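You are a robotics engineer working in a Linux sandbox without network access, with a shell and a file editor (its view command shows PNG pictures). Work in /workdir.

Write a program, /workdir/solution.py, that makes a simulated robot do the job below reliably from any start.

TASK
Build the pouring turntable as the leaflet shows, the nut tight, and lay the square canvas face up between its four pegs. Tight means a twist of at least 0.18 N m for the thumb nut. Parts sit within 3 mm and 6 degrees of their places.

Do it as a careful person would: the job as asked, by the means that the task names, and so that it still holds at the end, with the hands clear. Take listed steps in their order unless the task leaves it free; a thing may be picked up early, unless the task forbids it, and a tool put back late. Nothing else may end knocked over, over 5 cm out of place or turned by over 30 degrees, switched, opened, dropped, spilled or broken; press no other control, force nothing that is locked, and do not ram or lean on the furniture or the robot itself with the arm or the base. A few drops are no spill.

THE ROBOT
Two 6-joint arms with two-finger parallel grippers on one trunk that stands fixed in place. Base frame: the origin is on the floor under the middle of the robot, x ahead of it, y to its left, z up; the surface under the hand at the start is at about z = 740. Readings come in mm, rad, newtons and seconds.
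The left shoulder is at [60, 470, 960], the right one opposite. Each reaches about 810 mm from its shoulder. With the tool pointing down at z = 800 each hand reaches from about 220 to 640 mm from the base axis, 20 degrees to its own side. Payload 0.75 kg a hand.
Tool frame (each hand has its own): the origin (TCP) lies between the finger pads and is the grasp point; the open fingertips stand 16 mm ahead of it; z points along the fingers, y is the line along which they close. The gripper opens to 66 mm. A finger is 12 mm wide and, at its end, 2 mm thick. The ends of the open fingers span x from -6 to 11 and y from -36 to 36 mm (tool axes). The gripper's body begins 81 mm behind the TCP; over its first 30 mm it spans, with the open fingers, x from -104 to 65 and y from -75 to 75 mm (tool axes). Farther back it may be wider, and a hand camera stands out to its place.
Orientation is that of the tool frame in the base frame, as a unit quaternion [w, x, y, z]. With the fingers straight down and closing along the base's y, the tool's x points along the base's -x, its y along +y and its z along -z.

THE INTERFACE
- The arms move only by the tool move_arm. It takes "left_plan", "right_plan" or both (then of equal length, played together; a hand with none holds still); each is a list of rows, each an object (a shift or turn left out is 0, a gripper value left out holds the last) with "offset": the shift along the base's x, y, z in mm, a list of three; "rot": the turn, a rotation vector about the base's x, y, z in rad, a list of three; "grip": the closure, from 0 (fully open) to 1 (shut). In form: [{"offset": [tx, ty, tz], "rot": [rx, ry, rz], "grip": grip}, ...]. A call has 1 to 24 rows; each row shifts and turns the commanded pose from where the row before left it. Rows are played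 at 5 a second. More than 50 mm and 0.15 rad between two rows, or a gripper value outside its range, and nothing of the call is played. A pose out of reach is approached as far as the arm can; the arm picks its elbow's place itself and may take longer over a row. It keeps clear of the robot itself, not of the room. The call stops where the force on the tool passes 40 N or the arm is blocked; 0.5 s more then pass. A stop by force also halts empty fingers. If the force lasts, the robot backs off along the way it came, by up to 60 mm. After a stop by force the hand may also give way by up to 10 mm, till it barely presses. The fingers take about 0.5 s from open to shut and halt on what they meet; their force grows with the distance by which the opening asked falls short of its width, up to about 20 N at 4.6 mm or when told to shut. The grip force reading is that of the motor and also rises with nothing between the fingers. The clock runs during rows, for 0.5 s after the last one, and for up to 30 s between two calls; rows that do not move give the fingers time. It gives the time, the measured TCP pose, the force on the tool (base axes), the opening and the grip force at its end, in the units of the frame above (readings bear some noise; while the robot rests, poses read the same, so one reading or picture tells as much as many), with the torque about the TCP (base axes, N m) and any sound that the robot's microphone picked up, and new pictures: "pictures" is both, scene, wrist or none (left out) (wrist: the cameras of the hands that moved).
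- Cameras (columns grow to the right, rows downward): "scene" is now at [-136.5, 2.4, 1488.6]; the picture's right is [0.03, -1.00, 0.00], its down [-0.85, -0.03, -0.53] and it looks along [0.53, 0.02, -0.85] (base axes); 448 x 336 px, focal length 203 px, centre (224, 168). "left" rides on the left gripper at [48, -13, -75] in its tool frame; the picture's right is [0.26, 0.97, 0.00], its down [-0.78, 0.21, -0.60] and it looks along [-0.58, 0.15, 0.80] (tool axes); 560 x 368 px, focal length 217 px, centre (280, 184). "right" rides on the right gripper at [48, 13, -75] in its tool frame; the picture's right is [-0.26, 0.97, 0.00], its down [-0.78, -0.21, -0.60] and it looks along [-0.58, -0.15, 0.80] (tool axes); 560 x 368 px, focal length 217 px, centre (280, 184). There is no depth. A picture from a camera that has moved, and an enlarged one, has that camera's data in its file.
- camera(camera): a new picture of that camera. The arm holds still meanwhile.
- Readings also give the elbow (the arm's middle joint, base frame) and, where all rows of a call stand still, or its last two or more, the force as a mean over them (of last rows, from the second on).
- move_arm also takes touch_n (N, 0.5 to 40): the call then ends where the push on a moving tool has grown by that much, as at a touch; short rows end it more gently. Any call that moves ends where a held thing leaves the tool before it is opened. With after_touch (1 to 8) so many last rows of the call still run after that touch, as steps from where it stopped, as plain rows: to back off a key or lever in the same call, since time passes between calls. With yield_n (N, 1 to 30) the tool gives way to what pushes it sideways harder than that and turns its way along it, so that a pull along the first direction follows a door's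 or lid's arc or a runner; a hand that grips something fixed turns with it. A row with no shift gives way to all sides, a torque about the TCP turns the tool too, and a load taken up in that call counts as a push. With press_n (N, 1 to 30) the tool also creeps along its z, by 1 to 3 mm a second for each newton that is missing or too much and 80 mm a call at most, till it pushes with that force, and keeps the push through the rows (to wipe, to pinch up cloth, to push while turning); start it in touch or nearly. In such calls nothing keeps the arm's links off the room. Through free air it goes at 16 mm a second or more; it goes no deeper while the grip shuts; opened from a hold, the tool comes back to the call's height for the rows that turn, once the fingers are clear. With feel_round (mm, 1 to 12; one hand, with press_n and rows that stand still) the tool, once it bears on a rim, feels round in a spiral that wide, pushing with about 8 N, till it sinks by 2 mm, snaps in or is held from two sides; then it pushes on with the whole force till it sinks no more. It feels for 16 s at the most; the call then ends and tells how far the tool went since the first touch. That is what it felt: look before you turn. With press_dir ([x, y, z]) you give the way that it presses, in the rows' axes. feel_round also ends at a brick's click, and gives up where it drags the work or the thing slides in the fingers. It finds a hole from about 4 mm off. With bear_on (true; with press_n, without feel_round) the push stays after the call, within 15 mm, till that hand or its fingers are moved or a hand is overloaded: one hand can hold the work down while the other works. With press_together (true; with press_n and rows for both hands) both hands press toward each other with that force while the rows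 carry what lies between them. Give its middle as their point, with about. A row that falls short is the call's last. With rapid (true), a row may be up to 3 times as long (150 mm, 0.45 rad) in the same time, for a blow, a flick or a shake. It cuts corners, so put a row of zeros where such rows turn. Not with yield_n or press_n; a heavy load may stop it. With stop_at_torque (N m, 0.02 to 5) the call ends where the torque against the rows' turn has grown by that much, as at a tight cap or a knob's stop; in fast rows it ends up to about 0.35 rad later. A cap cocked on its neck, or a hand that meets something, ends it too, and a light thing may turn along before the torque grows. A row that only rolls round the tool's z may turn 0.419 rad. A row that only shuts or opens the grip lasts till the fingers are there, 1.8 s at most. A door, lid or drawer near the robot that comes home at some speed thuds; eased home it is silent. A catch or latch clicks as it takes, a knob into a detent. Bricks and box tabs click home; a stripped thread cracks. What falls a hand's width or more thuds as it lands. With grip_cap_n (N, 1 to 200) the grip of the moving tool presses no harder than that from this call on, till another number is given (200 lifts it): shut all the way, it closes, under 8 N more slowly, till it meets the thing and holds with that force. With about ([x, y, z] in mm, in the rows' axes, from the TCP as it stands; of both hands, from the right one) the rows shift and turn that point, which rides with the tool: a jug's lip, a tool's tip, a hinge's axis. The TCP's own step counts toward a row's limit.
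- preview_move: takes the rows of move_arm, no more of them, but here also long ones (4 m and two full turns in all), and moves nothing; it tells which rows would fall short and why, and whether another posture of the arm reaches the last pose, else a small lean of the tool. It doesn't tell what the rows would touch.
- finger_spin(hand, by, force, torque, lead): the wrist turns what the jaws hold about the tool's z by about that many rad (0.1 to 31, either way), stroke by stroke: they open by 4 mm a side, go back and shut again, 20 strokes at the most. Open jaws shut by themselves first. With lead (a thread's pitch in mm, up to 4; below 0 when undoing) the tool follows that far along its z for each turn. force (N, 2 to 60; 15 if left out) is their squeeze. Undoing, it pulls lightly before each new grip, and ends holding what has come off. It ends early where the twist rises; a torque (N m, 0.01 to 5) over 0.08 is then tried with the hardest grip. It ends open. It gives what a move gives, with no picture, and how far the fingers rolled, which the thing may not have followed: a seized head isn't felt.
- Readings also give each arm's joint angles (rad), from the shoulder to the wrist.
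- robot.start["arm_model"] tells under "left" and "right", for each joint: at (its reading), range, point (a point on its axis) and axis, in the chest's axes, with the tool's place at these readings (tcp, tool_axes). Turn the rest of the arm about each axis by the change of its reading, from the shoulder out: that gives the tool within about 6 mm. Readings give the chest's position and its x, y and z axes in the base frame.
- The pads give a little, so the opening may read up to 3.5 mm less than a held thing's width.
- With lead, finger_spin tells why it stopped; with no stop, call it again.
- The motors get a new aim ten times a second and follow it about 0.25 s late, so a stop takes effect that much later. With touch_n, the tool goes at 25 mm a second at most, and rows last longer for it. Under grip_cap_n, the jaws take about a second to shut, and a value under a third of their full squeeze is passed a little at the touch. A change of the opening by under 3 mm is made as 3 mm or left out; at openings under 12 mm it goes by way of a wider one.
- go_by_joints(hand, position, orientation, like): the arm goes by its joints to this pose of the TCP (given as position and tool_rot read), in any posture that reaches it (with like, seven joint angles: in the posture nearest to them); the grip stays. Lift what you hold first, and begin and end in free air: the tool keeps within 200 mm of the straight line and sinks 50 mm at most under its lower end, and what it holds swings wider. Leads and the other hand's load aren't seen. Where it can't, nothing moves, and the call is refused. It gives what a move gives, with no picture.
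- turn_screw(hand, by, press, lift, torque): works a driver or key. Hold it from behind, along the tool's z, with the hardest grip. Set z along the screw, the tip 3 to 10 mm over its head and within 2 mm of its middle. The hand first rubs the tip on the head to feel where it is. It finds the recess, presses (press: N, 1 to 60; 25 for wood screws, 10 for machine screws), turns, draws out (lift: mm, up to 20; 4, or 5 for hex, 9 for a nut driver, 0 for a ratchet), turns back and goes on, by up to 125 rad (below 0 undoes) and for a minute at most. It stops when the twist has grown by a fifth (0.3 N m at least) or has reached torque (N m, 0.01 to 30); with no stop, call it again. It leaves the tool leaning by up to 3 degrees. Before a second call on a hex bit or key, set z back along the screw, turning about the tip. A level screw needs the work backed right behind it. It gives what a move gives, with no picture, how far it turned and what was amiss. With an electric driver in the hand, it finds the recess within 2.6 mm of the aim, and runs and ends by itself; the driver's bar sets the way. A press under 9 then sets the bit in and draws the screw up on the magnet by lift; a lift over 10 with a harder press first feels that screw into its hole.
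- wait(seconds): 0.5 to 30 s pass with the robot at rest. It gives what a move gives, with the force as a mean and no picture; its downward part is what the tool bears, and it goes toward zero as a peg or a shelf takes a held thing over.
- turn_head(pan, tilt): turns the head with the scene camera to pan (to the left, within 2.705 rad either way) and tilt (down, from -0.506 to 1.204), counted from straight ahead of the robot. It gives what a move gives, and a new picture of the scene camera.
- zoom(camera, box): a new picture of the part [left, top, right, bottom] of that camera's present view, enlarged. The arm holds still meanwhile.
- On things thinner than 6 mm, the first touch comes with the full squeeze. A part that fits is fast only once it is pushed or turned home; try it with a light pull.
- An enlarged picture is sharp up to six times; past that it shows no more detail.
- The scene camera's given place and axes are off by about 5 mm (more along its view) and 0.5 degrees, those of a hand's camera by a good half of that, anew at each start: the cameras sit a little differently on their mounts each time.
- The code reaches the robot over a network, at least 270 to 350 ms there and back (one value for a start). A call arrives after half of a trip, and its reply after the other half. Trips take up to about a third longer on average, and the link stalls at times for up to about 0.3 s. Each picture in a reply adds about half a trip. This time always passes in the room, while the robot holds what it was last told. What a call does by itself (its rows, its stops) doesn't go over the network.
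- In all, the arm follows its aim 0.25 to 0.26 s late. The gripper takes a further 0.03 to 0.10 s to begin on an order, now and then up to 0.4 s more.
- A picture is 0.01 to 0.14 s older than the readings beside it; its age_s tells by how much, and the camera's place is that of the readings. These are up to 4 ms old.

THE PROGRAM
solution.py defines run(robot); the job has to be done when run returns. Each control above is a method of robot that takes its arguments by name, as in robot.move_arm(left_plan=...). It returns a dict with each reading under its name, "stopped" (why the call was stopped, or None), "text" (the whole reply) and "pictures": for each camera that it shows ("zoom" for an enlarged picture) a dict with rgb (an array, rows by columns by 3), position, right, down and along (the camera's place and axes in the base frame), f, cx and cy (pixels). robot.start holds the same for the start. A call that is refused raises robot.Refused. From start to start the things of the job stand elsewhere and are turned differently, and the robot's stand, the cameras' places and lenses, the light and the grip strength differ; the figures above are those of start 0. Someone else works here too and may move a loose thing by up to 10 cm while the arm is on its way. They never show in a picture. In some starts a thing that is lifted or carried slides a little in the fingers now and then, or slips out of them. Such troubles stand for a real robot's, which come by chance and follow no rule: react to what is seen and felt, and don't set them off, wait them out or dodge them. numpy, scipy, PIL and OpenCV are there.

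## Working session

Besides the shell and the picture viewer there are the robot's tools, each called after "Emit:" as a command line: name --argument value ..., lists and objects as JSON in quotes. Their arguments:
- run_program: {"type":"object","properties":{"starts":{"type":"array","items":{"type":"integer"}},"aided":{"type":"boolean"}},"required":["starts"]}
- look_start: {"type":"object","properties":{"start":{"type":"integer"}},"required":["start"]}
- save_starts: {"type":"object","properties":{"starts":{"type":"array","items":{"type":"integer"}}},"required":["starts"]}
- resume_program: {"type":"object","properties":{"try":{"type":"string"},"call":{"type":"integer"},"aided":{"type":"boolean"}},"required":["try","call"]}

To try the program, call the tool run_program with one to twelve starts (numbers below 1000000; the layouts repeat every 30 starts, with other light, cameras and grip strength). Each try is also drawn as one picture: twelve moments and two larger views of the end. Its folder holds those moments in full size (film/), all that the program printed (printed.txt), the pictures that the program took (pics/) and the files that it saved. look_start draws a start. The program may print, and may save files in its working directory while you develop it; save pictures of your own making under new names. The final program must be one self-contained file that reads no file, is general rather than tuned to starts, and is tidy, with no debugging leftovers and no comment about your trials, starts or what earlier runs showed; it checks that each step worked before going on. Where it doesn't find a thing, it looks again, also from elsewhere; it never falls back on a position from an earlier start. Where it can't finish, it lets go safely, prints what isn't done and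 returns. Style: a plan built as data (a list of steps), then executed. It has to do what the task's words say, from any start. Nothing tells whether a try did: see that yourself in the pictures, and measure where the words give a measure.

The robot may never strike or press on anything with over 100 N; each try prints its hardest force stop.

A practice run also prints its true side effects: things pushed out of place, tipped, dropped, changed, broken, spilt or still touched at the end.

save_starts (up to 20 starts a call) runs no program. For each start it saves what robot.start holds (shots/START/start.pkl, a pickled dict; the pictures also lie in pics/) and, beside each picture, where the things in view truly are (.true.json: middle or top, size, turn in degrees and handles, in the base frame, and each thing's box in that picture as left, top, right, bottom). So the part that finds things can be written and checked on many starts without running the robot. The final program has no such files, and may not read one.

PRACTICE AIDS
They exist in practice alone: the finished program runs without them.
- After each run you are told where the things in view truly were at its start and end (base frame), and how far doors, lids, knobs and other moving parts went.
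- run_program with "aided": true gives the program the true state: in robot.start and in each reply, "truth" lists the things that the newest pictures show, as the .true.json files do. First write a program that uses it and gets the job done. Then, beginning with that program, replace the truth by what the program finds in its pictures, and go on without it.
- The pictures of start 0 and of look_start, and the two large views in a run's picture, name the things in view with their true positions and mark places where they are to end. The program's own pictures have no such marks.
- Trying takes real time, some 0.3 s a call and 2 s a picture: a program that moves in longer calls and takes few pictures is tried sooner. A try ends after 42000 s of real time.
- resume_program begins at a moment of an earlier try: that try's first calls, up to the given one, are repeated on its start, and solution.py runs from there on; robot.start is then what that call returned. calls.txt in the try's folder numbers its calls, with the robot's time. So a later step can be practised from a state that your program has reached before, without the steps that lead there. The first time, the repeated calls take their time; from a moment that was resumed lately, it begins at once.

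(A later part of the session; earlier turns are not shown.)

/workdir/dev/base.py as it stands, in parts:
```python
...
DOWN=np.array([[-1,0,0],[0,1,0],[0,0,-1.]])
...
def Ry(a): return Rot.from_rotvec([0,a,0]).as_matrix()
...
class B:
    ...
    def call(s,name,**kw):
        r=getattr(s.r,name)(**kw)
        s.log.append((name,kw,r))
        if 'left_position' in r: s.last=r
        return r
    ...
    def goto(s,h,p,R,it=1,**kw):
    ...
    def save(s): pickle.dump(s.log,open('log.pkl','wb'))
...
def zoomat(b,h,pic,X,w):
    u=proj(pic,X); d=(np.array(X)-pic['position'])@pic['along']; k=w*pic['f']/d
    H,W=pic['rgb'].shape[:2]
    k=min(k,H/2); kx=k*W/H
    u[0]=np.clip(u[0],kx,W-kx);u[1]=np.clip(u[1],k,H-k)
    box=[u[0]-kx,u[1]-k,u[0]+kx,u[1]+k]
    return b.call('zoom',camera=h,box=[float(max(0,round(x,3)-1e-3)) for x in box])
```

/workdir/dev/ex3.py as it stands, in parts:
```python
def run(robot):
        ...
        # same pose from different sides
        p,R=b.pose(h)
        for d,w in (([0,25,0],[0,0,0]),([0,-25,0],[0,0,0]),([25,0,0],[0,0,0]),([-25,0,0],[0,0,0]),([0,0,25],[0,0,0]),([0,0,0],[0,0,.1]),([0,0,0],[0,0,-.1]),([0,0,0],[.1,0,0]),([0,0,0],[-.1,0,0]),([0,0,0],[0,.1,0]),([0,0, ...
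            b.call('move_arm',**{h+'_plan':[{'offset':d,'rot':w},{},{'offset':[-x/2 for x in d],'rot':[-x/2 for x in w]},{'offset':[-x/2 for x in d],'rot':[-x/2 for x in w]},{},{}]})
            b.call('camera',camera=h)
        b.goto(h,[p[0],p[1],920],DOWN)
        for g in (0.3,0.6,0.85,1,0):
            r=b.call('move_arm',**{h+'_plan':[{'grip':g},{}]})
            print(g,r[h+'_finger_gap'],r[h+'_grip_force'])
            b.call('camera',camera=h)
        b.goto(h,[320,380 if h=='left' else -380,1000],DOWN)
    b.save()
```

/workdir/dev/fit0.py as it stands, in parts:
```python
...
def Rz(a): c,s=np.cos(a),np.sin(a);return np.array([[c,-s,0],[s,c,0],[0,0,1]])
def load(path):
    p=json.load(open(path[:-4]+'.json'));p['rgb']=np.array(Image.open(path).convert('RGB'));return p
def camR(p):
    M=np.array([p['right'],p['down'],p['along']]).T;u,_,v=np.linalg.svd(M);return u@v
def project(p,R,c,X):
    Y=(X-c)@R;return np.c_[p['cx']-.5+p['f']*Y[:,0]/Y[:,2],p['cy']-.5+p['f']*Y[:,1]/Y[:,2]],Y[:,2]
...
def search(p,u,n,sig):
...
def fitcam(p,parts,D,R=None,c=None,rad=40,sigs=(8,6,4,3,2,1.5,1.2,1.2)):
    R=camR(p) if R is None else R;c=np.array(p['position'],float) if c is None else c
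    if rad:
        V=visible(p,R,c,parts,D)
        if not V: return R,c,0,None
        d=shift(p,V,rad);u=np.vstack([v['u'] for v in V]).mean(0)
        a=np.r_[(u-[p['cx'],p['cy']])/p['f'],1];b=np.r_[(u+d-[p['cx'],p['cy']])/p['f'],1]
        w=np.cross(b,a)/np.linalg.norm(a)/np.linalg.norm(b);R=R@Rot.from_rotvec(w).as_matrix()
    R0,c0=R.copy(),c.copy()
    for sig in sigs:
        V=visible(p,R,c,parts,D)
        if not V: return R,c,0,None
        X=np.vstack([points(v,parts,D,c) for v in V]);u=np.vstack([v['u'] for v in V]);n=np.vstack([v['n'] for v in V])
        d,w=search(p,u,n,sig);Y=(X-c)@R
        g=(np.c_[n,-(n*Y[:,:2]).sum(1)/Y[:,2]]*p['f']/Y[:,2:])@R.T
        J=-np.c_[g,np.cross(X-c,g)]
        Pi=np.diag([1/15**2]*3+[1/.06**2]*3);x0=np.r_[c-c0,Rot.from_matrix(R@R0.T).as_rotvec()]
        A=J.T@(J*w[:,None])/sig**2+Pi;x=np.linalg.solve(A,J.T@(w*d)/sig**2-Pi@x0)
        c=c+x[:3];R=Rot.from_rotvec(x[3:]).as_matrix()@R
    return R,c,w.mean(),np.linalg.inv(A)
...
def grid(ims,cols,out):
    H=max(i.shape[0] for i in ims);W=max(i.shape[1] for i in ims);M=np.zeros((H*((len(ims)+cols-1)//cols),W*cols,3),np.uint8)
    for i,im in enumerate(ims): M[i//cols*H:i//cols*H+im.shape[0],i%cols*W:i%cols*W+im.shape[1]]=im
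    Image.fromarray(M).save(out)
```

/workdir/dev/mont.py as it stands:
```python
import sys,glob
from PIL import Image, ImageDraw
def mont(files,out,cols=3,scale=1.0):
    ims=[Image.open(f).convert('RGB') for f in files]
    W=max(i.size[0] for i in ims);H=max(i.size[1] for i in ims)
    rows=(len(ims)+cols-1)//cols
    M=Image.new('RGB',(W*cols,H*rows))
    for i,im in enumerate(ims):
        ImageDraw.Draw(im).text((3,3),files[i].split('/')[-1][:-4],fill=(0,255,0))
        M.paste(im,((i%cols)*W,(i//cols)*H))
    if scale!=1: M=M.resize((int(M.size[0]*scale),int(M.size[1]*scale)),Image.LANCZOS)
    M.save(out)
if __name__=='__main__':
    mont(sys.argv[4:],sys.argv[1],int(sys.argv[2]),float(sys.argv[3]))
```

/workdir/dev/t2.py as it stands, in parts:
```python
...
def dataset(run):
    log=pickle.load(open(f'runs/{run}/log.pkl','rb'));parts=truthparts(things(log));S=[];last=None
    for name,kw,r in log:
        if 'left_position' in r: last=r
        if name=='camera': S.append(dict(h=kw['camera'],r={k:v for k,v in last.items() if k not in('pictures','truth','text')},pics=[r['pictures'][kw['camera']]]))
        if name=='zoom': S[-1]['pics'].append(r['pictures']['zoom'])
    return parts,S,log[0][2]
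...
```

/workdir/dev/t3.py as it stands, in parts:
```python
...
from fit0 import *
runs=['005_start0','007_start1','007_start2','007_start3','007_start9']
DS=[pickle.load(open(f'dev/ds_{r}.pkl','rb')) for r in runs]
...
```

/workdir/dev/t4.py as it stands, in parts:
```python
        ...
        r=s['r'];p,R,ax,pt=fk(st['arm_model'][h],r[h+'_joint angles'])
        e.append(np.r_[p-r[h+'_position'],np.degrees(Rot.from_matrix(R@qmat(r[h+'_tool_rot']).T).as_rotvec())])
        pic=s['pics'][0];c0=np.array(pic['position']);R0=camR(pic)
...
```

```bash
cd /workdir && cat > dev/t5.py <<'E'
import numpy as np,pickle
np.set_printoptions(linewidth=220,suppress=True,precision=2)
rows=[r for r in pickle.load(open('dev/rows.pkl','rb')) if r['qual']>.5 and r['run']>0]
def grav(r):
    pt=r['pt'];ms=[((pt[1]+pt[2])/2,.5,1),((pt[2]+pt[3])/2,.4,2),((pt[3]+pt[4])/2,.3,3),((pt[4]+pt[5])/2,.25,4),((pt[5]*.7+r['tcp']*.3),.5,5),(r['c0'],.07,5)]
    return np.array([sum(r['ax'][j]@np.cross((p-pt[j])/1000,[0,0,-9.8*m]) for p,m,k in ms if k>=j) for j in range(6)])
def design(r,feat):
    Jq=np.vstack([np.cross(r['ax'],r['c0']-r['pt']).T,r['ax'].T]);g=grav(r)
    M=np.zeros((6,6));M[:3,:3]=r['Rt'];M[3:,3:]=r['Rt']
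    A=[Jq,M];P=[.04]*6+[3]*3+[.006]*3
    if 'g' in feat: A.append((Jq*g)[:,1:]);P+=[.05]*5
    if 's' in feat: A.append((Jq*np.tanh(g/.03))[:,1:]);P+=[.02]*5
    if 'b' in feat:
        B=np.eye(6);B[:3,3:]=np.cross(np.eye(3),r['c0']-r['pt'][0]).T;A.append(B);P+=[2]*3+[.006]*3
    if 'h' in feat: A.append(Jq*np.sin(r['q']));A.append(Jq*np.cos(r['q']));P+=[.01]*12
    return np.hstack(A),np.array(P)
for feat in ('','g','gs','gsb','gsbh'):
  print('==',feat)
  for run in (1,2,3,4):
    for h in('right','left'):
        rr=[r for r in rows if r['run']==run and r['h']==h]
        N=np.diag([.7**2]*3+[.002**2]*3);wt=np.ones(len(rr))
        for it in range(4):
            H=0;b=0
            for r,w in zip(rr,wt):
                A,P=design(r,feat);W=np.linalg.inv(r['C']+N)*w;H=H+A.T@W@A;b=b+A.T@W@r['y']
            x=np.linalg.solve(H+np.diag(1/P**2),b)
            res=np.array([r['y']-design(r,feat)[0]@x for r in rr]);m=np.array([e@np.linalg.solve(r['C']+N,e) for e,r in zip(res,rr)]);wt=1/(1+m/15)
        good=np.array([np.sqrt(np.diag(r['C']))[3:].max()<.005 for r in rr])
        res[:,3:]*=57.3
        print(run,h[0],good.sum(),np.sqrt((res[good]**2).mean(0)),'|',np.degrees(x[:6]),x[6:9],np.degrees(x[9:12]),np.degrees(x[12:22]) if feat in('g','gs') else x[22:25] if feat=='gsb' else '')
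print(np.array([grav(r) for r in rows[::25]]))
E
python3 dev/t5.py | tr -s ' '
```

```text
== 
1 r 32 [0.61 1.07 0.78 0.14 0.15 0.11] | [-0.72 0.6 -0.59 1.04 1.5 0.83] [-0.91 -0.18 4.11] [ 0.06 -0.37 0.01] 
1 l 25 [0.92 1.45 0.84 0.14 0.21 0.13] | [ 1.27 -0.19 1.02 -1.56 -2.91 2.14] [ 1.74 3.09 -1.49] [ 0.28 0.05 -0.08] 
2 r 39 [0.8 0.94 1. 0.17 0.12 0.16] | [-1.59 -0.42 0.55 4.87 -0.54 -0.87] [ 5.89 -2.66 -3.77] [-0.25 -0.15 0.01] 
2 l 27 [0.78 1. 0.78 0.08 0.12 0.1 ] | [ 1.22 0.66 -0.95 -4.2 1.63 -0.69] [-3. -1.48 2.35] [ 0.08 -0.07 0.03] 
3 r 39 [0.7 0.81 0.3 0.09 0.08 0.03] | [ 0.15 0.12 0.1 0.04 -0.34 0.54] [0.42 1.04 2.62] [ 0.05 -0.16 0.01] 
3 l 13 [0.83 0.75 0.48 0.1 0.15 0.06] | [ 0.3 0.72 -1.23 -1.49 1.83 -0.02] [-3.31 0.59 0.38] [-0.12 0.29 0.01] 
4 r 36 [0.93 1.1 0.69 0.17 0.12 0.08] | [ 1.72 0.05 0.59 -3.99 -2.2 1.58] [ 0.61 0.72 -1.55] [ 0.07 -0.27 0.04] 
4 l 28 [0.86 1. 0.56 0.12 0.1 0.1 ] | [ 0.7 -0.41 0.04 -0.03 -1.41 1.25] [ 2.03 -2.32 -2.48] [-0.13 0.05 0.01] 
== g
1 r 32 [0.54 0.96 0.7 0.14 0.13 0.09] | [-0.72 0.95 -1.3 1.01 1.35 0.86] [-0.78 -0.03 3.45] [ 0.06 -0.33 0.01] [-0.05 0.26 -0.64 -0.13 0.18]
1 l 25 [0.58 1.35 0.36 0.21 0.14 0.09] | [ 1.29 -1.29 1.69 -1.58 -2.82 2.19] [1.37 2.96 0.33] [ 0.26 0.17 -0.08] [ 0.11 -0.18 0.68 -0.04 -0.63]
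2 r 39 [0.79 0.95 1. 0.16 0.12 0.15] | [-1.6 -0.55 0.84 4.86 -0.48 -0.89] [ 5.91 -2.54 -3.35] [-0.24 -0.18 0.01] [ 0.01 -0.1 0.43 0.3 -0.81]
2 l 27 [0.8 0.93 0.74 0.08 0.13 0.11] | [ 1.23 1.08 -0.87 -4.15 1.63 -0.7 ] [-2.67 -1.26 1.6 ] [ 0.06 -0.16 0.03] [-0.04 -0.07 -0.3 0.12 0.06]
3 r 39 [0.6 0.78 0.3 0.11 0.08 0.04] | [ 0.16 -0.05 -0.09 0. -0.35 0.56] [0.28 1.16 3.04] [ 0.04 -0.14 0. ] [ 0.01 0.09 0.41 -0.1 -0.38]
3 l 13 [0.73 0.87 0.52 0.11 0.11 0.04] | [ 0.3 0.94 -0.44 -1.52 1.9 -0.02] [-3.05 0.58 -0.41] [-0.07 0.26 0. ] [-0. -0.3 -0.23 0.19 -0.11]
4 r 36 [0.84 1.13 0.69 0.17 0.11 0.09] | [ 1.74 -0.25 0.51 -4. -2.23 1.6 ] [ 0.35 0.75 -0.87] [ 0.08 -0.24 0.04] [ 0.02 0.07 -0.07 0.14 -0.05]
4 l 28 [0.78 1.04 0.36 0.11 0.09 0.09] | [ 0.71 -1.04 0.85 -0.05 -1.32 1.25] [ 2. -2.29 -1.68] [-0.12 0.09 0. ] [ 0.08 -0.26 0.32 0.36 0.33]
== gs
1 r 32 [0.53 0.95 0.7 0.13 0.13 0.09] | [-0.71 0.72 -1.07 1.04 1.36 0.86] [-0.74 -0.11 3.6 ] [ 0.09 -0.3 0.01] [-0.05 0.27 -1.59 -0.89 -0. 0.18 -0.27 0.11 0.12 -0. ]
1 l 25 [0.59 1.33 0.35 0.22 0.14 0.08] | [ 1.3 -1.05 1.37 -1.58 -2.81 2.19] [1.34 2.99 0.34] [ 0.27 0.2 -0.08] [ 0.11 -0.19 0.14 0.06 -0.08 -0.26 0.34 0.1 -0.01 -0.44]
2 r 39 [0.8 0.94 1. 0.17 0.12 0.15] | [-1.6 -0.44 0.6 4.85 -0.47 -0.9 ] [ 5.93 -2.51 -3.26] [-0.25 -0.16 0.01] [ 0.01 -0.07 0.36 -0.08 -0.06 -0.11 0.15 0.01 0.07 -0.37]
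2 l 27 [0.8 0.93 0.74 0.08 0.13 0.11] | [ 1.23 0.86 -0.7 -4.15 1.63 -0.7 ] [-2.66 -1.25 1.6 ] [ 0.05 -0.16 0.03] [-0.04 -0.07 -0.48 0.08 0.01 0.22 -0.17 0.02 0.01 0.02]
3 r 39 [0.6 0.78 0.29 0.11 0.08 0.04] | [ 0.16 -0.05 -0.07 0. -0.35 0.56] [0.28 1.16 3.07] [ 0.04 -0.13 0. ] [ 0.01 0.09 0.55 -0.11 -0.02 -0.01 -0.02 -0.02 0. -0.11]
3 l 13 [0.73 0.87 0.52 0.11 0.11 0.04] | [ 0.3 0.75 -0.39 -1.52 1.91 -0.02] [-3.07 0.58 -0.39] [-0.07 0.26 0. ] [-0. -0.28 -0.4 0.31 -0.01 0.19 -0.1 0.03 -0.02 -0.05]
4 r 36 [0.83 1.13 0.69 0.18 0.11 0.09] | [ 1.74 -0.21 0.42 -3.99 -2.22 1.6 ] [ 0.36 0.74 -0.88] [ 0.07 -0.23 0.04] [ 0.02 0.06 0.33 0.2 0. -0.05 0.1 -0.06 -0.01 0.02]
4 l 28 [0.77 1.04 0.36 0.12 0.09 0.09] | [ 0.71 -0.82 0.65 -0.05 -1.31 1.25] [ 1.98 -2.33 -1.7 ] [-0.12 0.07 0. ] [ 0.08 -0.25 0.7 0.49 0.02 -0.21 0.16 -0.05 -0.03 0.11]
== gsb
1 r 32 [0.51 0.44 0.41 0.1 0.08 0.09] | [-0.35 0.79 -0.15 1.18 1.11 1.15] [-0.08 0.5 3.79] [ 0.05 -0.2 0.02] [ 4.61 -0.96 0.3 ]
1 l 25 [0.23 0.39 0.24 0.06 0.06 0.04] | [ 0.61 -0.16 0.35 -1.45 -2.66 1.52] [0.52 3.59 0.74] [ 0.21 0.32 -0.07] [-6.85 -1.96 1.38]
2 r 39 [0.68 0.85 0.97 0.16 0.1 0.11] | [-1.57 -0.25 0.2 4.67 -0.57 -0.9 ] [ 5.11 -1.85 -3.82] [-0.11 -0.12 0.01] [-1.22 -1.25 -0.22]
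2 l 27 [0.81 0.51 0.34 0.05 0.09 0.1 ] | [ 1.25 0.2 -0.17 -4.06 1.46 -0.66] [-1.22 -0.78 2.41] [ 0.16 -0.29 0.03] [ 3.84 -2.47 1.26]
3 r 39 [0.31 0.38 0.18 0.05 0.04 0.02] | [ 0.03 0.38 -0.08 0.08 -0.37 0.43] [-0.4 1.98 1.87] [ 0.12 -0.09 -0.01] [-2.42 -0.88 -0.14]
3 l 13 [0.63 0.42 0.36 0.08 0.1 0.06] | [ 0.51 0.34 0.03 -1.48 1.97 0.18] [-2.22 0.47 0.42] [-0.05 0.19 -0.01] [2.95 0.65 0.04]
4 r 36 [0.29 0.18 0.47 0.09 0.07 0.06] | [ 1.16 0.16 0.31 -3.87 -2.04 1.07] [-0.86 -0.23 -1.58] [-0.16 -0.11 0.03] [-5.23 3.49 -0.59]
4 l 28 [0.27 0.3 0.19 0.06 0.06 0.05] | [ 0.11 -0.12 -0.28 -0.3 -1.24 0.72] [ 1.44 -1.54 -2.72] [-0.11 0.14 -0. ] [-6.55 -2.51 -0.08]
== gsbh
1 r 32 [0.5 0.4 0.38 0.09 0.06 0.09] | [-0.45 0.47 -0.55 1.1 1.31 1.16] [-0.07 0.51 3.45] [ 0.08 -0.2 0.02] 
1 l 25 [0.23 0.36 0.24 0.06 0.06 0.04] | [ 0.34 -0.69 0.7 -1.31 -2.73 1.45] [0.47 3.59 0.68] [ 0.21 0.32 -0.07] 
2 r 39 [0.65 0.84 0.95 0.15 0.11 0.1 ] | [-1.33 -0.28 0.02 4.34 -0.75 -1.07] [ 5.1 -1.89 -3.8 ] [-0.08 -0.11 0. ] 
2 l 27 [0.58 0.45 0.36 0.06 0.12 0.1 ] | [ 1.24 0.45 -0.72 -3.9 1.61 -0.59] [-1.14 -0.86 2.06] [ 0.21 -0.25 0.03] 
3 r 39 [0.29 0.37 0.16 0.04 0.04 0.02] | [ 0.09 0.12 -0.14 0.04 -0.27 0.44] [-0.36 1.96 1.74] [ 0.14 -0.09 -0.01] 
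3 l 13 [0.43 0.33 0.26 0.07 0.1 0.04] | [ 0.21 0.48 -0.57 -1.46 2.01 0.13] [-2.18 0.41 0.38] [-0.02 0.17 -0. ] 
4 r 36 [0.24 0.2 0.46 0.09 0.07 0.05] | [ 1.31 0.38 0.36 -3.57 -2.1 1.11] [-0.9 -0.17 -2.16] [-0.17 -0.12 0.03] 
4 l 28 [0.28 0.32 0.21 0.05 0.06 0.05] | [ 0.11 -0.18 -0.39 -0.3 -1.23 0.74] [ 1.45 -1.56 -2.75] [-0.12 0.14 -0. ] 
[[ 0. 4.38 2.83 0.09 0.03 0. ]
 [ 0. 7.26 3.24 0.17 -0.02 0. ]
 [ 0. 4.51 2.67 0.11 -0.21 0. ]
 [ 0. 8.12 3.52 -0.04 -0.02 0. ]
 [ 0. 8.98 3.76 0.15 0.23 -0. ]
 [ 0. 3.98 2.83 0.05 0.04 -0. ]
 [ 0. 6.27 3.36 0.12 0.2 -0. ]
 [ 0. 8.64 3.45 0.14 -0.05 0. ]
 [ 0. 6.13 3.06 -0.06 -0.17 0. ]
 [ 0. 8.18 3.64 -0.04 0.12 -0. ]
 [ 0. 5.47 2.85 0.03 -0.11 0. ]
 [ 0. 8.65 3.49 0.08 0.03 0. ]
 [ 0. 7.19 3.44 0.12 0.19 -0.01]]
```

```bash
cd /workdir
cat > dev/ex4.py <<'E'
def run(robot):
    b=B(robot)
    b.call('move_arm',left_plan=[{'offset':[0,45,0]}]*6)
    b.goto('left',[420,300,850],DOWN)
    b.goto('right',[350,-350,950],Rz(0.3)@DOWN)
    for g in (0,.4,.75,.92):
        b.call('move_arm',left_plan=[{'grip':g},{}],right_plan=[{'grip':g},{}])
        for h in ('left','right'):
            r=b.call('camera',camera=h)
            b.call('zoom',camera=h,box=[160,80,400,238])
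    # one hand seen by the other
    b.goto('left',[400,110,950],Rz(-1.57)@Ry(-.9)@DOWN,it=2)
    b.call('move_arm',right_plan=[{'grip':0},{}])
    for yaw in (0,1.57):
        b.goto('right',[400,-100,930],Rz(yaw)@DOWN,it=2)
        b.call('camera',camera='left')
        r=b.call('camera',camera='scene')
        zoomat(b,'scene',r['pictures']['scene'],[400,-100,1020],130)
    b.call('move_arm',right_plan=[{'grip':0.7},{}])
    b.call('camera',camera='left')
    b.save()
E
sed -i 's/^            print(.goto/            0 and print('"'"'goto/' dev/base.py; cat dev/base.py dev/ex4.py > solution.py
```

```text
(no output)
```

Emit:
run_program --starts '[0]'

```text
start 0: the program ran to its end; ended at 37 s after 38 calls; force stops 0; side effects: none; picture: runs/008_start0/film.png
truly, at the start (base frame, mm): spindle foot middle [435.0, 88.0, 771.0], turned 36.0 degrees; thrust bearing middle [267.0, 98.0, 745.0], turned -167.0 degrees; turntable hub middle [245.0, 301.0, 765.0], turned -17.0 degrees; blue cross arm middle [273.0, -108.0, 747.0], turned 87.0 degrees; steel washer middle [459.0, -136.0, 757.0], turned -75.0 degrees; canvas peg middle [363.0, -133.0, 763.0], turned -101.0 degrees; canvas peg middle [353.0, -187.0, 763.0], turned -101.0 degrees; canvas peg middle [343.0, -241.0, 763.0], turned -101.0 degrees; canvas peg middle [333.0, -295.0, 763.0], turned -101.0 degrees; square blank canvas middle [424.0, 327.0, 788.0], turned -82.0 degrees; thumb nut middle [474.0, -189.0, 753.0], turned -75.0 degrees; peg block middle [348.0, -214.0, 748.0], turned -101.0 degrees; washer board middle [467.0, -165.0, 748.0], turned -75.0 degrees; canvas stand block middle [424.0, 327.0, 760.0], turned -82.0 degrees
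truly, at the end (base frame, mm): spindle foot middle [435.0, 88.0, 771.0], turned 36.0 degrees; thrust bearing middle [267.0, 98.0, 745.0], turned -167.0 degrees; turntable hub middle [245.0, 301.0, 765.0], turned -17.0 degrees; blue cross arm middle [273.0, -108.0, 747.0], turned 87.0 degrees; pink cross arm middle [199.0, -198.0, 747.0], turned -82.0 degrees; steel washer middle [459.0, -136.0, 757.0], turned -75.0 degrees; canvas peg middle [363.0, -133.0, 763.0], turned -101.0 degrees; canvas peg middle [353.0, -187.0, 763.0], turned -101.0 degrees; canvas peg middle [343.0, -241.0, 763.0], turned -101.0 degrees; canvas peg middle [333.0, -295.0, 763.0], turned -101.0 degrees; square blank canvas middle [424.0, 327.0, 788.0], turned -82.0 degrees; thumb nut middle [474.0, -189.0, 753.0], turned -75.0 degrees; washer board middle [467.0, -165.0, 748.0], turned -75.0 degrees; peg block middle [348.0, -214.0, 748.0], turned -101.0 degrees; canvas stand block middle [424.0, 327.0, 760.0], turned -82.0 degrees; leaflet middle [706.0, 123.0, 873.0], turned -102.0 degrees
```

```bash
cd /workdir && ls runs/008_start0/pics/*.png | xargs -n1 basename | tr '\n' ' '; python3 - <<'E'
import sys;sys.path.insert(0,'dev')
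from fit0 import *
fs=sorted(glob.glob('runs/008_start0/pics/*.png'))
z=[f for f in fs if 'zoom' in f];l=[f for f in fs if 'left' in f]
g=lambda f:(255*(np.array(Image.open(f).convert('RGB'))/255.)**.5).astype(np.uint8)
grid([g(f) for f in [z[0],z[4],z[6],z[1],z[5],l[-3],l[-2],z[-2],z[-1]]],3,'pics/m.png')
E
```

```text
000_left.png 000_right.png 000_scene.png 006_left.png 007_zoom.png 008_right.png 009_zoom.png 011_left.png 012_zoom.png 014_right.png 015_zoom.png 017_left.png 018_zoom.png 019_right.png 020_zoom.png 023_left.png 024_zoom.png 025_right.png 026_zoom.png 034_left.png 035_scene.png 036_zoom.png 039_left.png 041_scene.png 042_zoom.png 044_left.png 
```

View /workdir/pics/m.png

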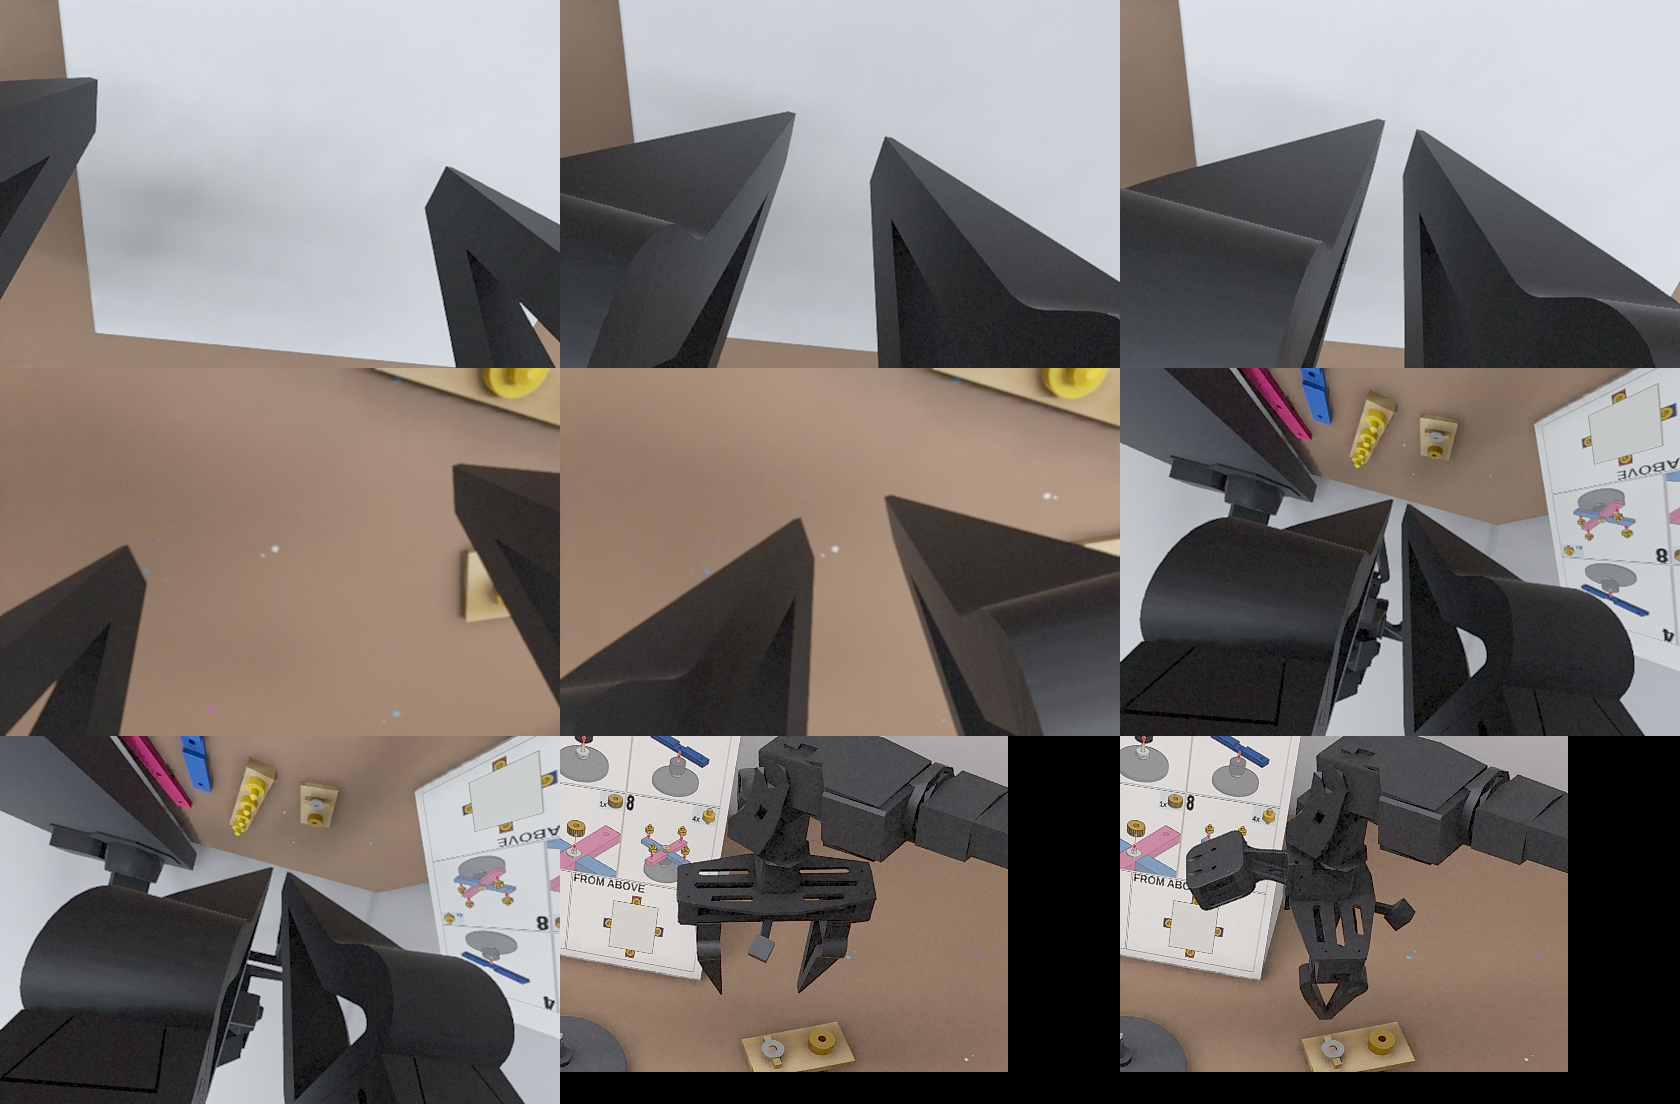

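```bash
cd /workdir && cat > dev/t6.py <<'E'
import sys;sys.path.insert(0,'dev')
from fit0 import *
np.set_printoptions(linewidth=220,suppress=True,precision=2)
def qmat(q): return Rot.from_quat([q[1],q[2],q[3],q[0]]).as_matrix()
obs=[]
for ri,run in enumerate(['008_start0','007_start1','007_start2','007_start3','007_start9']):
    log=pickle.load(open(f'runs/{run}/log.pkl','rb'));cnt={}
    for name,kw,r in log:
        if 'left_position' in r: last=r
        if name in('camera','zoom') and kw['camera']!='scene':
            h=kw['camera'];g=last[h+'_finger_gap'];p=list(r['pictures'].values())[0]
            if g<3: continue
            key=(h,round(g/5),name);cnt[key]=cnt.get(key,0)+1
            if cnt[key]>(1 if ri==0 else 3) or (name=='zoom' and ri): continue
            Rt=qmat(last[h+'_tool_rot'])
            obs.append(dict(m=2*ri+(h=='left'),g=g,p=p,R=Rt.T@camR(p),c=Rt.T@(p['position']-np.array(last[h+'_position']))))
for m in range(10): print(m,np.mean([o['c'] for o in obs if o['m']==m],0),np.std([o['c'] for o in obs if o['m']==m],0),end=';')
# per finger: xa, xb, y0, t, za, zb, slope of -x edge (dx,dy), slope of outer edge (dx,dy)
F0=np.array([6,-6,0,2,16,16,.35,0,.35,.55]*2,float)
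def fpts(F,g):
    P=[];T=[];O=[]
    for s,f in ((1,F[:10]),(-1,F[10:])):
        xa,xb,y0,t,za,zb,bx,by,cx,cy=f;y=g/2+y0
        A=np.array([xa,s*y,za]);B=np.array([xb,s*y,zb]);C=np.array([xa,s*(y+t),za])
        for a,b,n in ((A,B,8),(B,B+35*np.array([-bx,s*by,-1]),20),(C,C+22*np.array([cx,s*cy,-1]),20),(A,C,2)):
            k=(np.arange(n)+1)/(n+1);P.append(a+k[:,None]*(b-a));T.append(np.tile((b-a)/np.linalg.norm(b-a),(n,1)))
    return np.vstack(P),np.vstack(T)
def cam(o,x): 
    m=x[20+6*o['m']:26+6*o['m']];return Rot.from_rotvec(m[3:]).as_matrix()@o['R'],o['c']+m[:3]
x=np.r_[F0,np.zeros(60)];sp=np.r_[[3,3,2,1,.05,2,.3,.01,.3,.3]*2,np.tile([3,3,3,.005,.005,.005],10)];x0=x.copy()
for o in obs:
    p=o['p'];p['rgb0']=p['rgb'];p['rgb']=np.minimum(p['rgb'].max(2,keepdims=True),90).repeat(3,2)
for sig in (8,8,6,6,4,4,3,2,2,1.5,1.2,1.2,1.2):
    M=[]
    for o in obs:
        P,T=fpts(x[:20],o['g']);R,c=cam(o,x);p=o['p'];u,_=project(p,R,c,P);u2,_=project(p,R,c,P+.1*T);t=u2-u;t/=np.linalg.norm(t,axis=1)[:,None];n=np.c_[-t[:,1],t[:,0]]
        d,w=search(p,u,n,sig*(p['f']/217)**.7);w=w*((u>3).all(1)&(u<[556,364]).all(1))
        if o['g']<30: w[(0 if o['m']%2==0 else 50):][:28]*=(o['g']>20)*.0
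        M.append((u+d[:,None]*n,n,w))
    def res(x):
        out=[(x-x0)/sp]
        for o,(u,n,w) in zip(obs,M):
            R,c=cam(o,x);v,_=project(o['p'],R,c,fpts(x[:20],o['g'])[0]);out.append(((v-u)*n).sum(1)*w/max(sig/2,.5))
        return np.concatenate(out)
    s=least_squares(res,x,max_nfev=3,x_scale=sp);x=s.x
print();print(x[:10],x[10:20]);m=x[20:].reshape(10,6);print(np.c_[m[:,:3],np.degrees(m[:,3:])],np.std(s.fun[80:]))
ims=[]
for o in obs[:16]:
    R,c=cam(o,x);u,_=project(o['p'],R,c,fpts(x[:20],o['g'])[0]);im=(255*(o['p']['rgb0']/255.)**.6).astype(np.uint8)
    for a in u: cv2.circle(im,(int(round(a[0])),int(round(a[1]))),1,(0,255,0),-1)
    if o['p']['f']>300: ims.append(im)
grid(ims[:6],3,'pics/m.png')
E
time python3 dev/t6.py
```

```text
0 [ 48.87  12.7  -75.71] [0.23 0.16 0.08];1 [ 47.66 -13.05 -74.29] [0.05 0.1  0.19];2 [ 48.34  12.22 -75.96] [0.14 0.31 0.15];3 [ 47.49 -12.36 -74.23] [0.09 0.31 0.25];4 [ 48.11  11.99 -76.02] [0.6  0.14 0.12];5 [ 48.29 -12.   -74.3 ] [0.42 0.17 0.1 ];6 [ 47.7   13.2  -76.14] [0.26 0.35 0.14];7 [ 48.79 -13.29 -74.31] [0.49 0.37 0.27];8 [ 47.47  12.25 -76.08] [0.37 0.37 0.31];9 [ 48.34 -11.95 -74.21] [0.17 0.22 0.19];
[ 7.18 -2.44 -0.35  1.6  15.98 15.7   0.35  0.1   0.2   0.44] [ 7.25 -2.55  0.41  1.46 16.01 16.08  0.33  0.09  0.21  0.43]
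[[ 0.25 -1.74 -0.35  0.2  -0.03  0.18]
 [-3.23  3.09  2.61  0.21  0.01  0.14]
 [-1.28  1.75  5.75  0.64 -0.16  0.2 ]
 [-0.14  2.25  0.18 -0.12  0.16 -0.55]
 [ 3.99 -0.61 -1.87  0.21 -0.09  0.48]
 [-2.83 -2.59  3.1  -0.34 -0.24 -0.61]
 [-0.91  1.2   4.09 -0.07 -0.03  0.02]
 [-3.8   1.49  0.61  0.21  0.16  0.62]
 [-1.74  0.17  1.41 -0.04 -0.05  0.14]
 [ 0.25 -3.3  -3.65 -0.21 -0.01 -0.46]] 0.5814276171964963
real	0m32.863s
user	0m38.898s
sys	0m0.305s
```

View /workdir/pics/m.png

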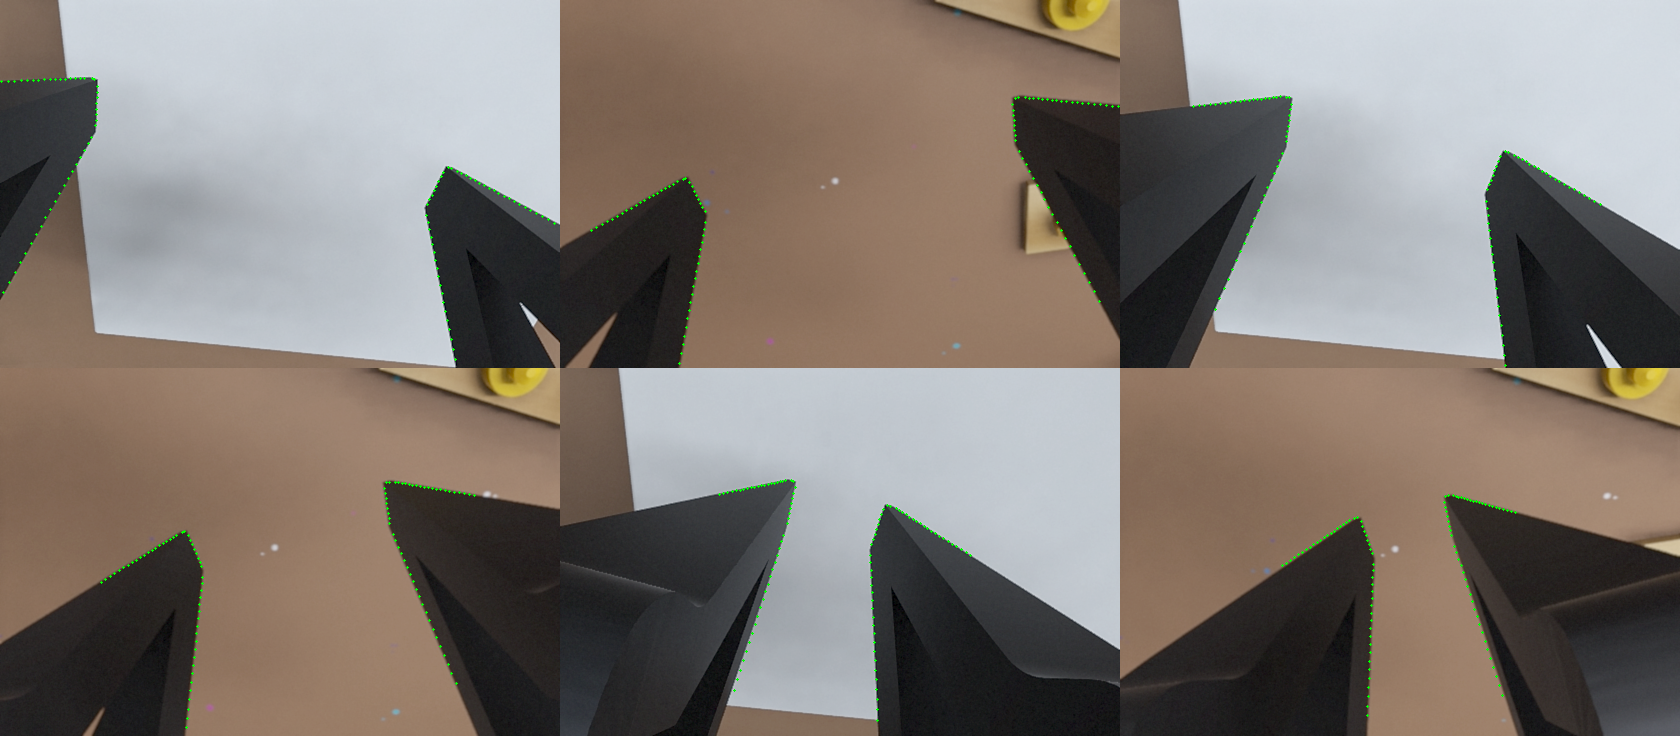

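```bash
cd /workdir
cat > dev/t7.py <<'E'
import sys;sys.path.insert(0,'dev')
from fit0 import *
np.set_printoptions(linewidth=220,suppress=True,precision=2)
def qmat(q): return Rot.from_quat([q[1],q[2],q[3],q[0]]).as_matrix()
J=[0,1,3,4,5,6]
def fk(m,q):
    R=np.eye(3);t=np.zeros(3);ax=[];pt=[]
    for k,j in enumerate(J):
        a=R@m['axis'][j];a/=np.linalg.norm(a);p=R@m['point'][j]+t;ax.append(a);pt.append(p+[0,0,960])
        Q=Rot.from_rotvec(a*(q[k]-m['at'][j])).as_matrix();R=Q@R;t=Q@(t-p)+p
    p=R@m['tcp']+t+[0,0,960];ax=np.array(ax)
    return p,R@np.array(m['tool_axes']).T,np.vstack([np.cross(ax,p-np.array(pt)).T,ax.T])
def ik(m,p,R,q):
    for i in range(6):
        p0,R0,Jq=fk(m,q);q=q+np.linalg.solve(Jq,np.r_[p-p0,Rot.from_matrix(R@R0.T).as_rotvec()])
    return q
def series(run,h):
    log=pickle.load(open(f'runs/{run}/log.pkl','rb'));st=log[0][2];m=st['arm_model'][h]
    pc=np.array(st[h+'_position']);Rc=qmat(st[h+'_tool_rot']);out=[];qp=np.array(st[h+'_joint angles'])[J]
    for name,kw,r in log[1:]:
        if name not in('move_arm','wait'): continue
        rows=kw.get(h+'_plan',[])
        for row in rows:
            pc=pc+row.get('offset',0);Rc=Rot.from_rotvec(row.get('rot',[0,0,0])).as_matrix()@Rc
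        if np.linalg.norm(pc-r[h+'_position'])>22 or Rot.from_matrix(Rc@qmat(r[h+'_tool_rot']).T).magnitude()>.08: print('break',run,h,len(out));break
        q=ik(m,np.array(r[h+'_position']),qmat(r[h+'_tool_rot']),np.array(r[h+'_joint angles'])[J]);qc=ik(m,pc,Rc,q)
        Jq=fk(m,q)[2];tau=Jq.T@np.r_[np.array(r[h+'_force'])/1000,r[h+'_torque']]
        out.append(np.r_[qc-q,tau,q-qp,q]);qp=q
    return np.array(out)
if __name__=='__main__':
  from PIL import ImageDraw
  runs=[('006_start0','right'),('007_start1','right'),('007_start9','right'),('007_start9','left'),('007_start2','left'),('007_start3','left')]
  im=Image.new('RGB',(6*260,len(runs)*170),'white');dr=ImageDraw.Draw(im)
  for i,(run,h) in enumerate(runs):
    A=series(run,h)
    for j in range(6):
        x0,y0=j*260+130,i*170+85;dr.line([x0-125,y0,x0+125,y0],fill='gray');dr.line([x0,y0-80,x0,y0+80],fill='gray');s=[2,6,4,1,1,.5][j]
        for k in(-2,-1,1,2): dr.line([x0+k*50,y0-3,x0+k*50,y0+3],fill='gray')
        dr.text((x0-125,y0-80),f'{run} {h} j{j} ymax {s}',fill='black')
        for a in A:
            x,y=x0+a[j]*5000,y0-a[6+j]/s*80;dr.ellipse([x-1.5,y-1.5,x+1.5,y+1.5],fill='red' if a[12+j]>.001 else 'blue' if a[12+j]<-.001 else 'green')
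  im.save('pics/m.png')
E
python3 dev/t7.py
```

```text
break 007_start9 right 44
break 007_start9 left 118
break 007_start2 left 114
break 007_start3 left 111
```

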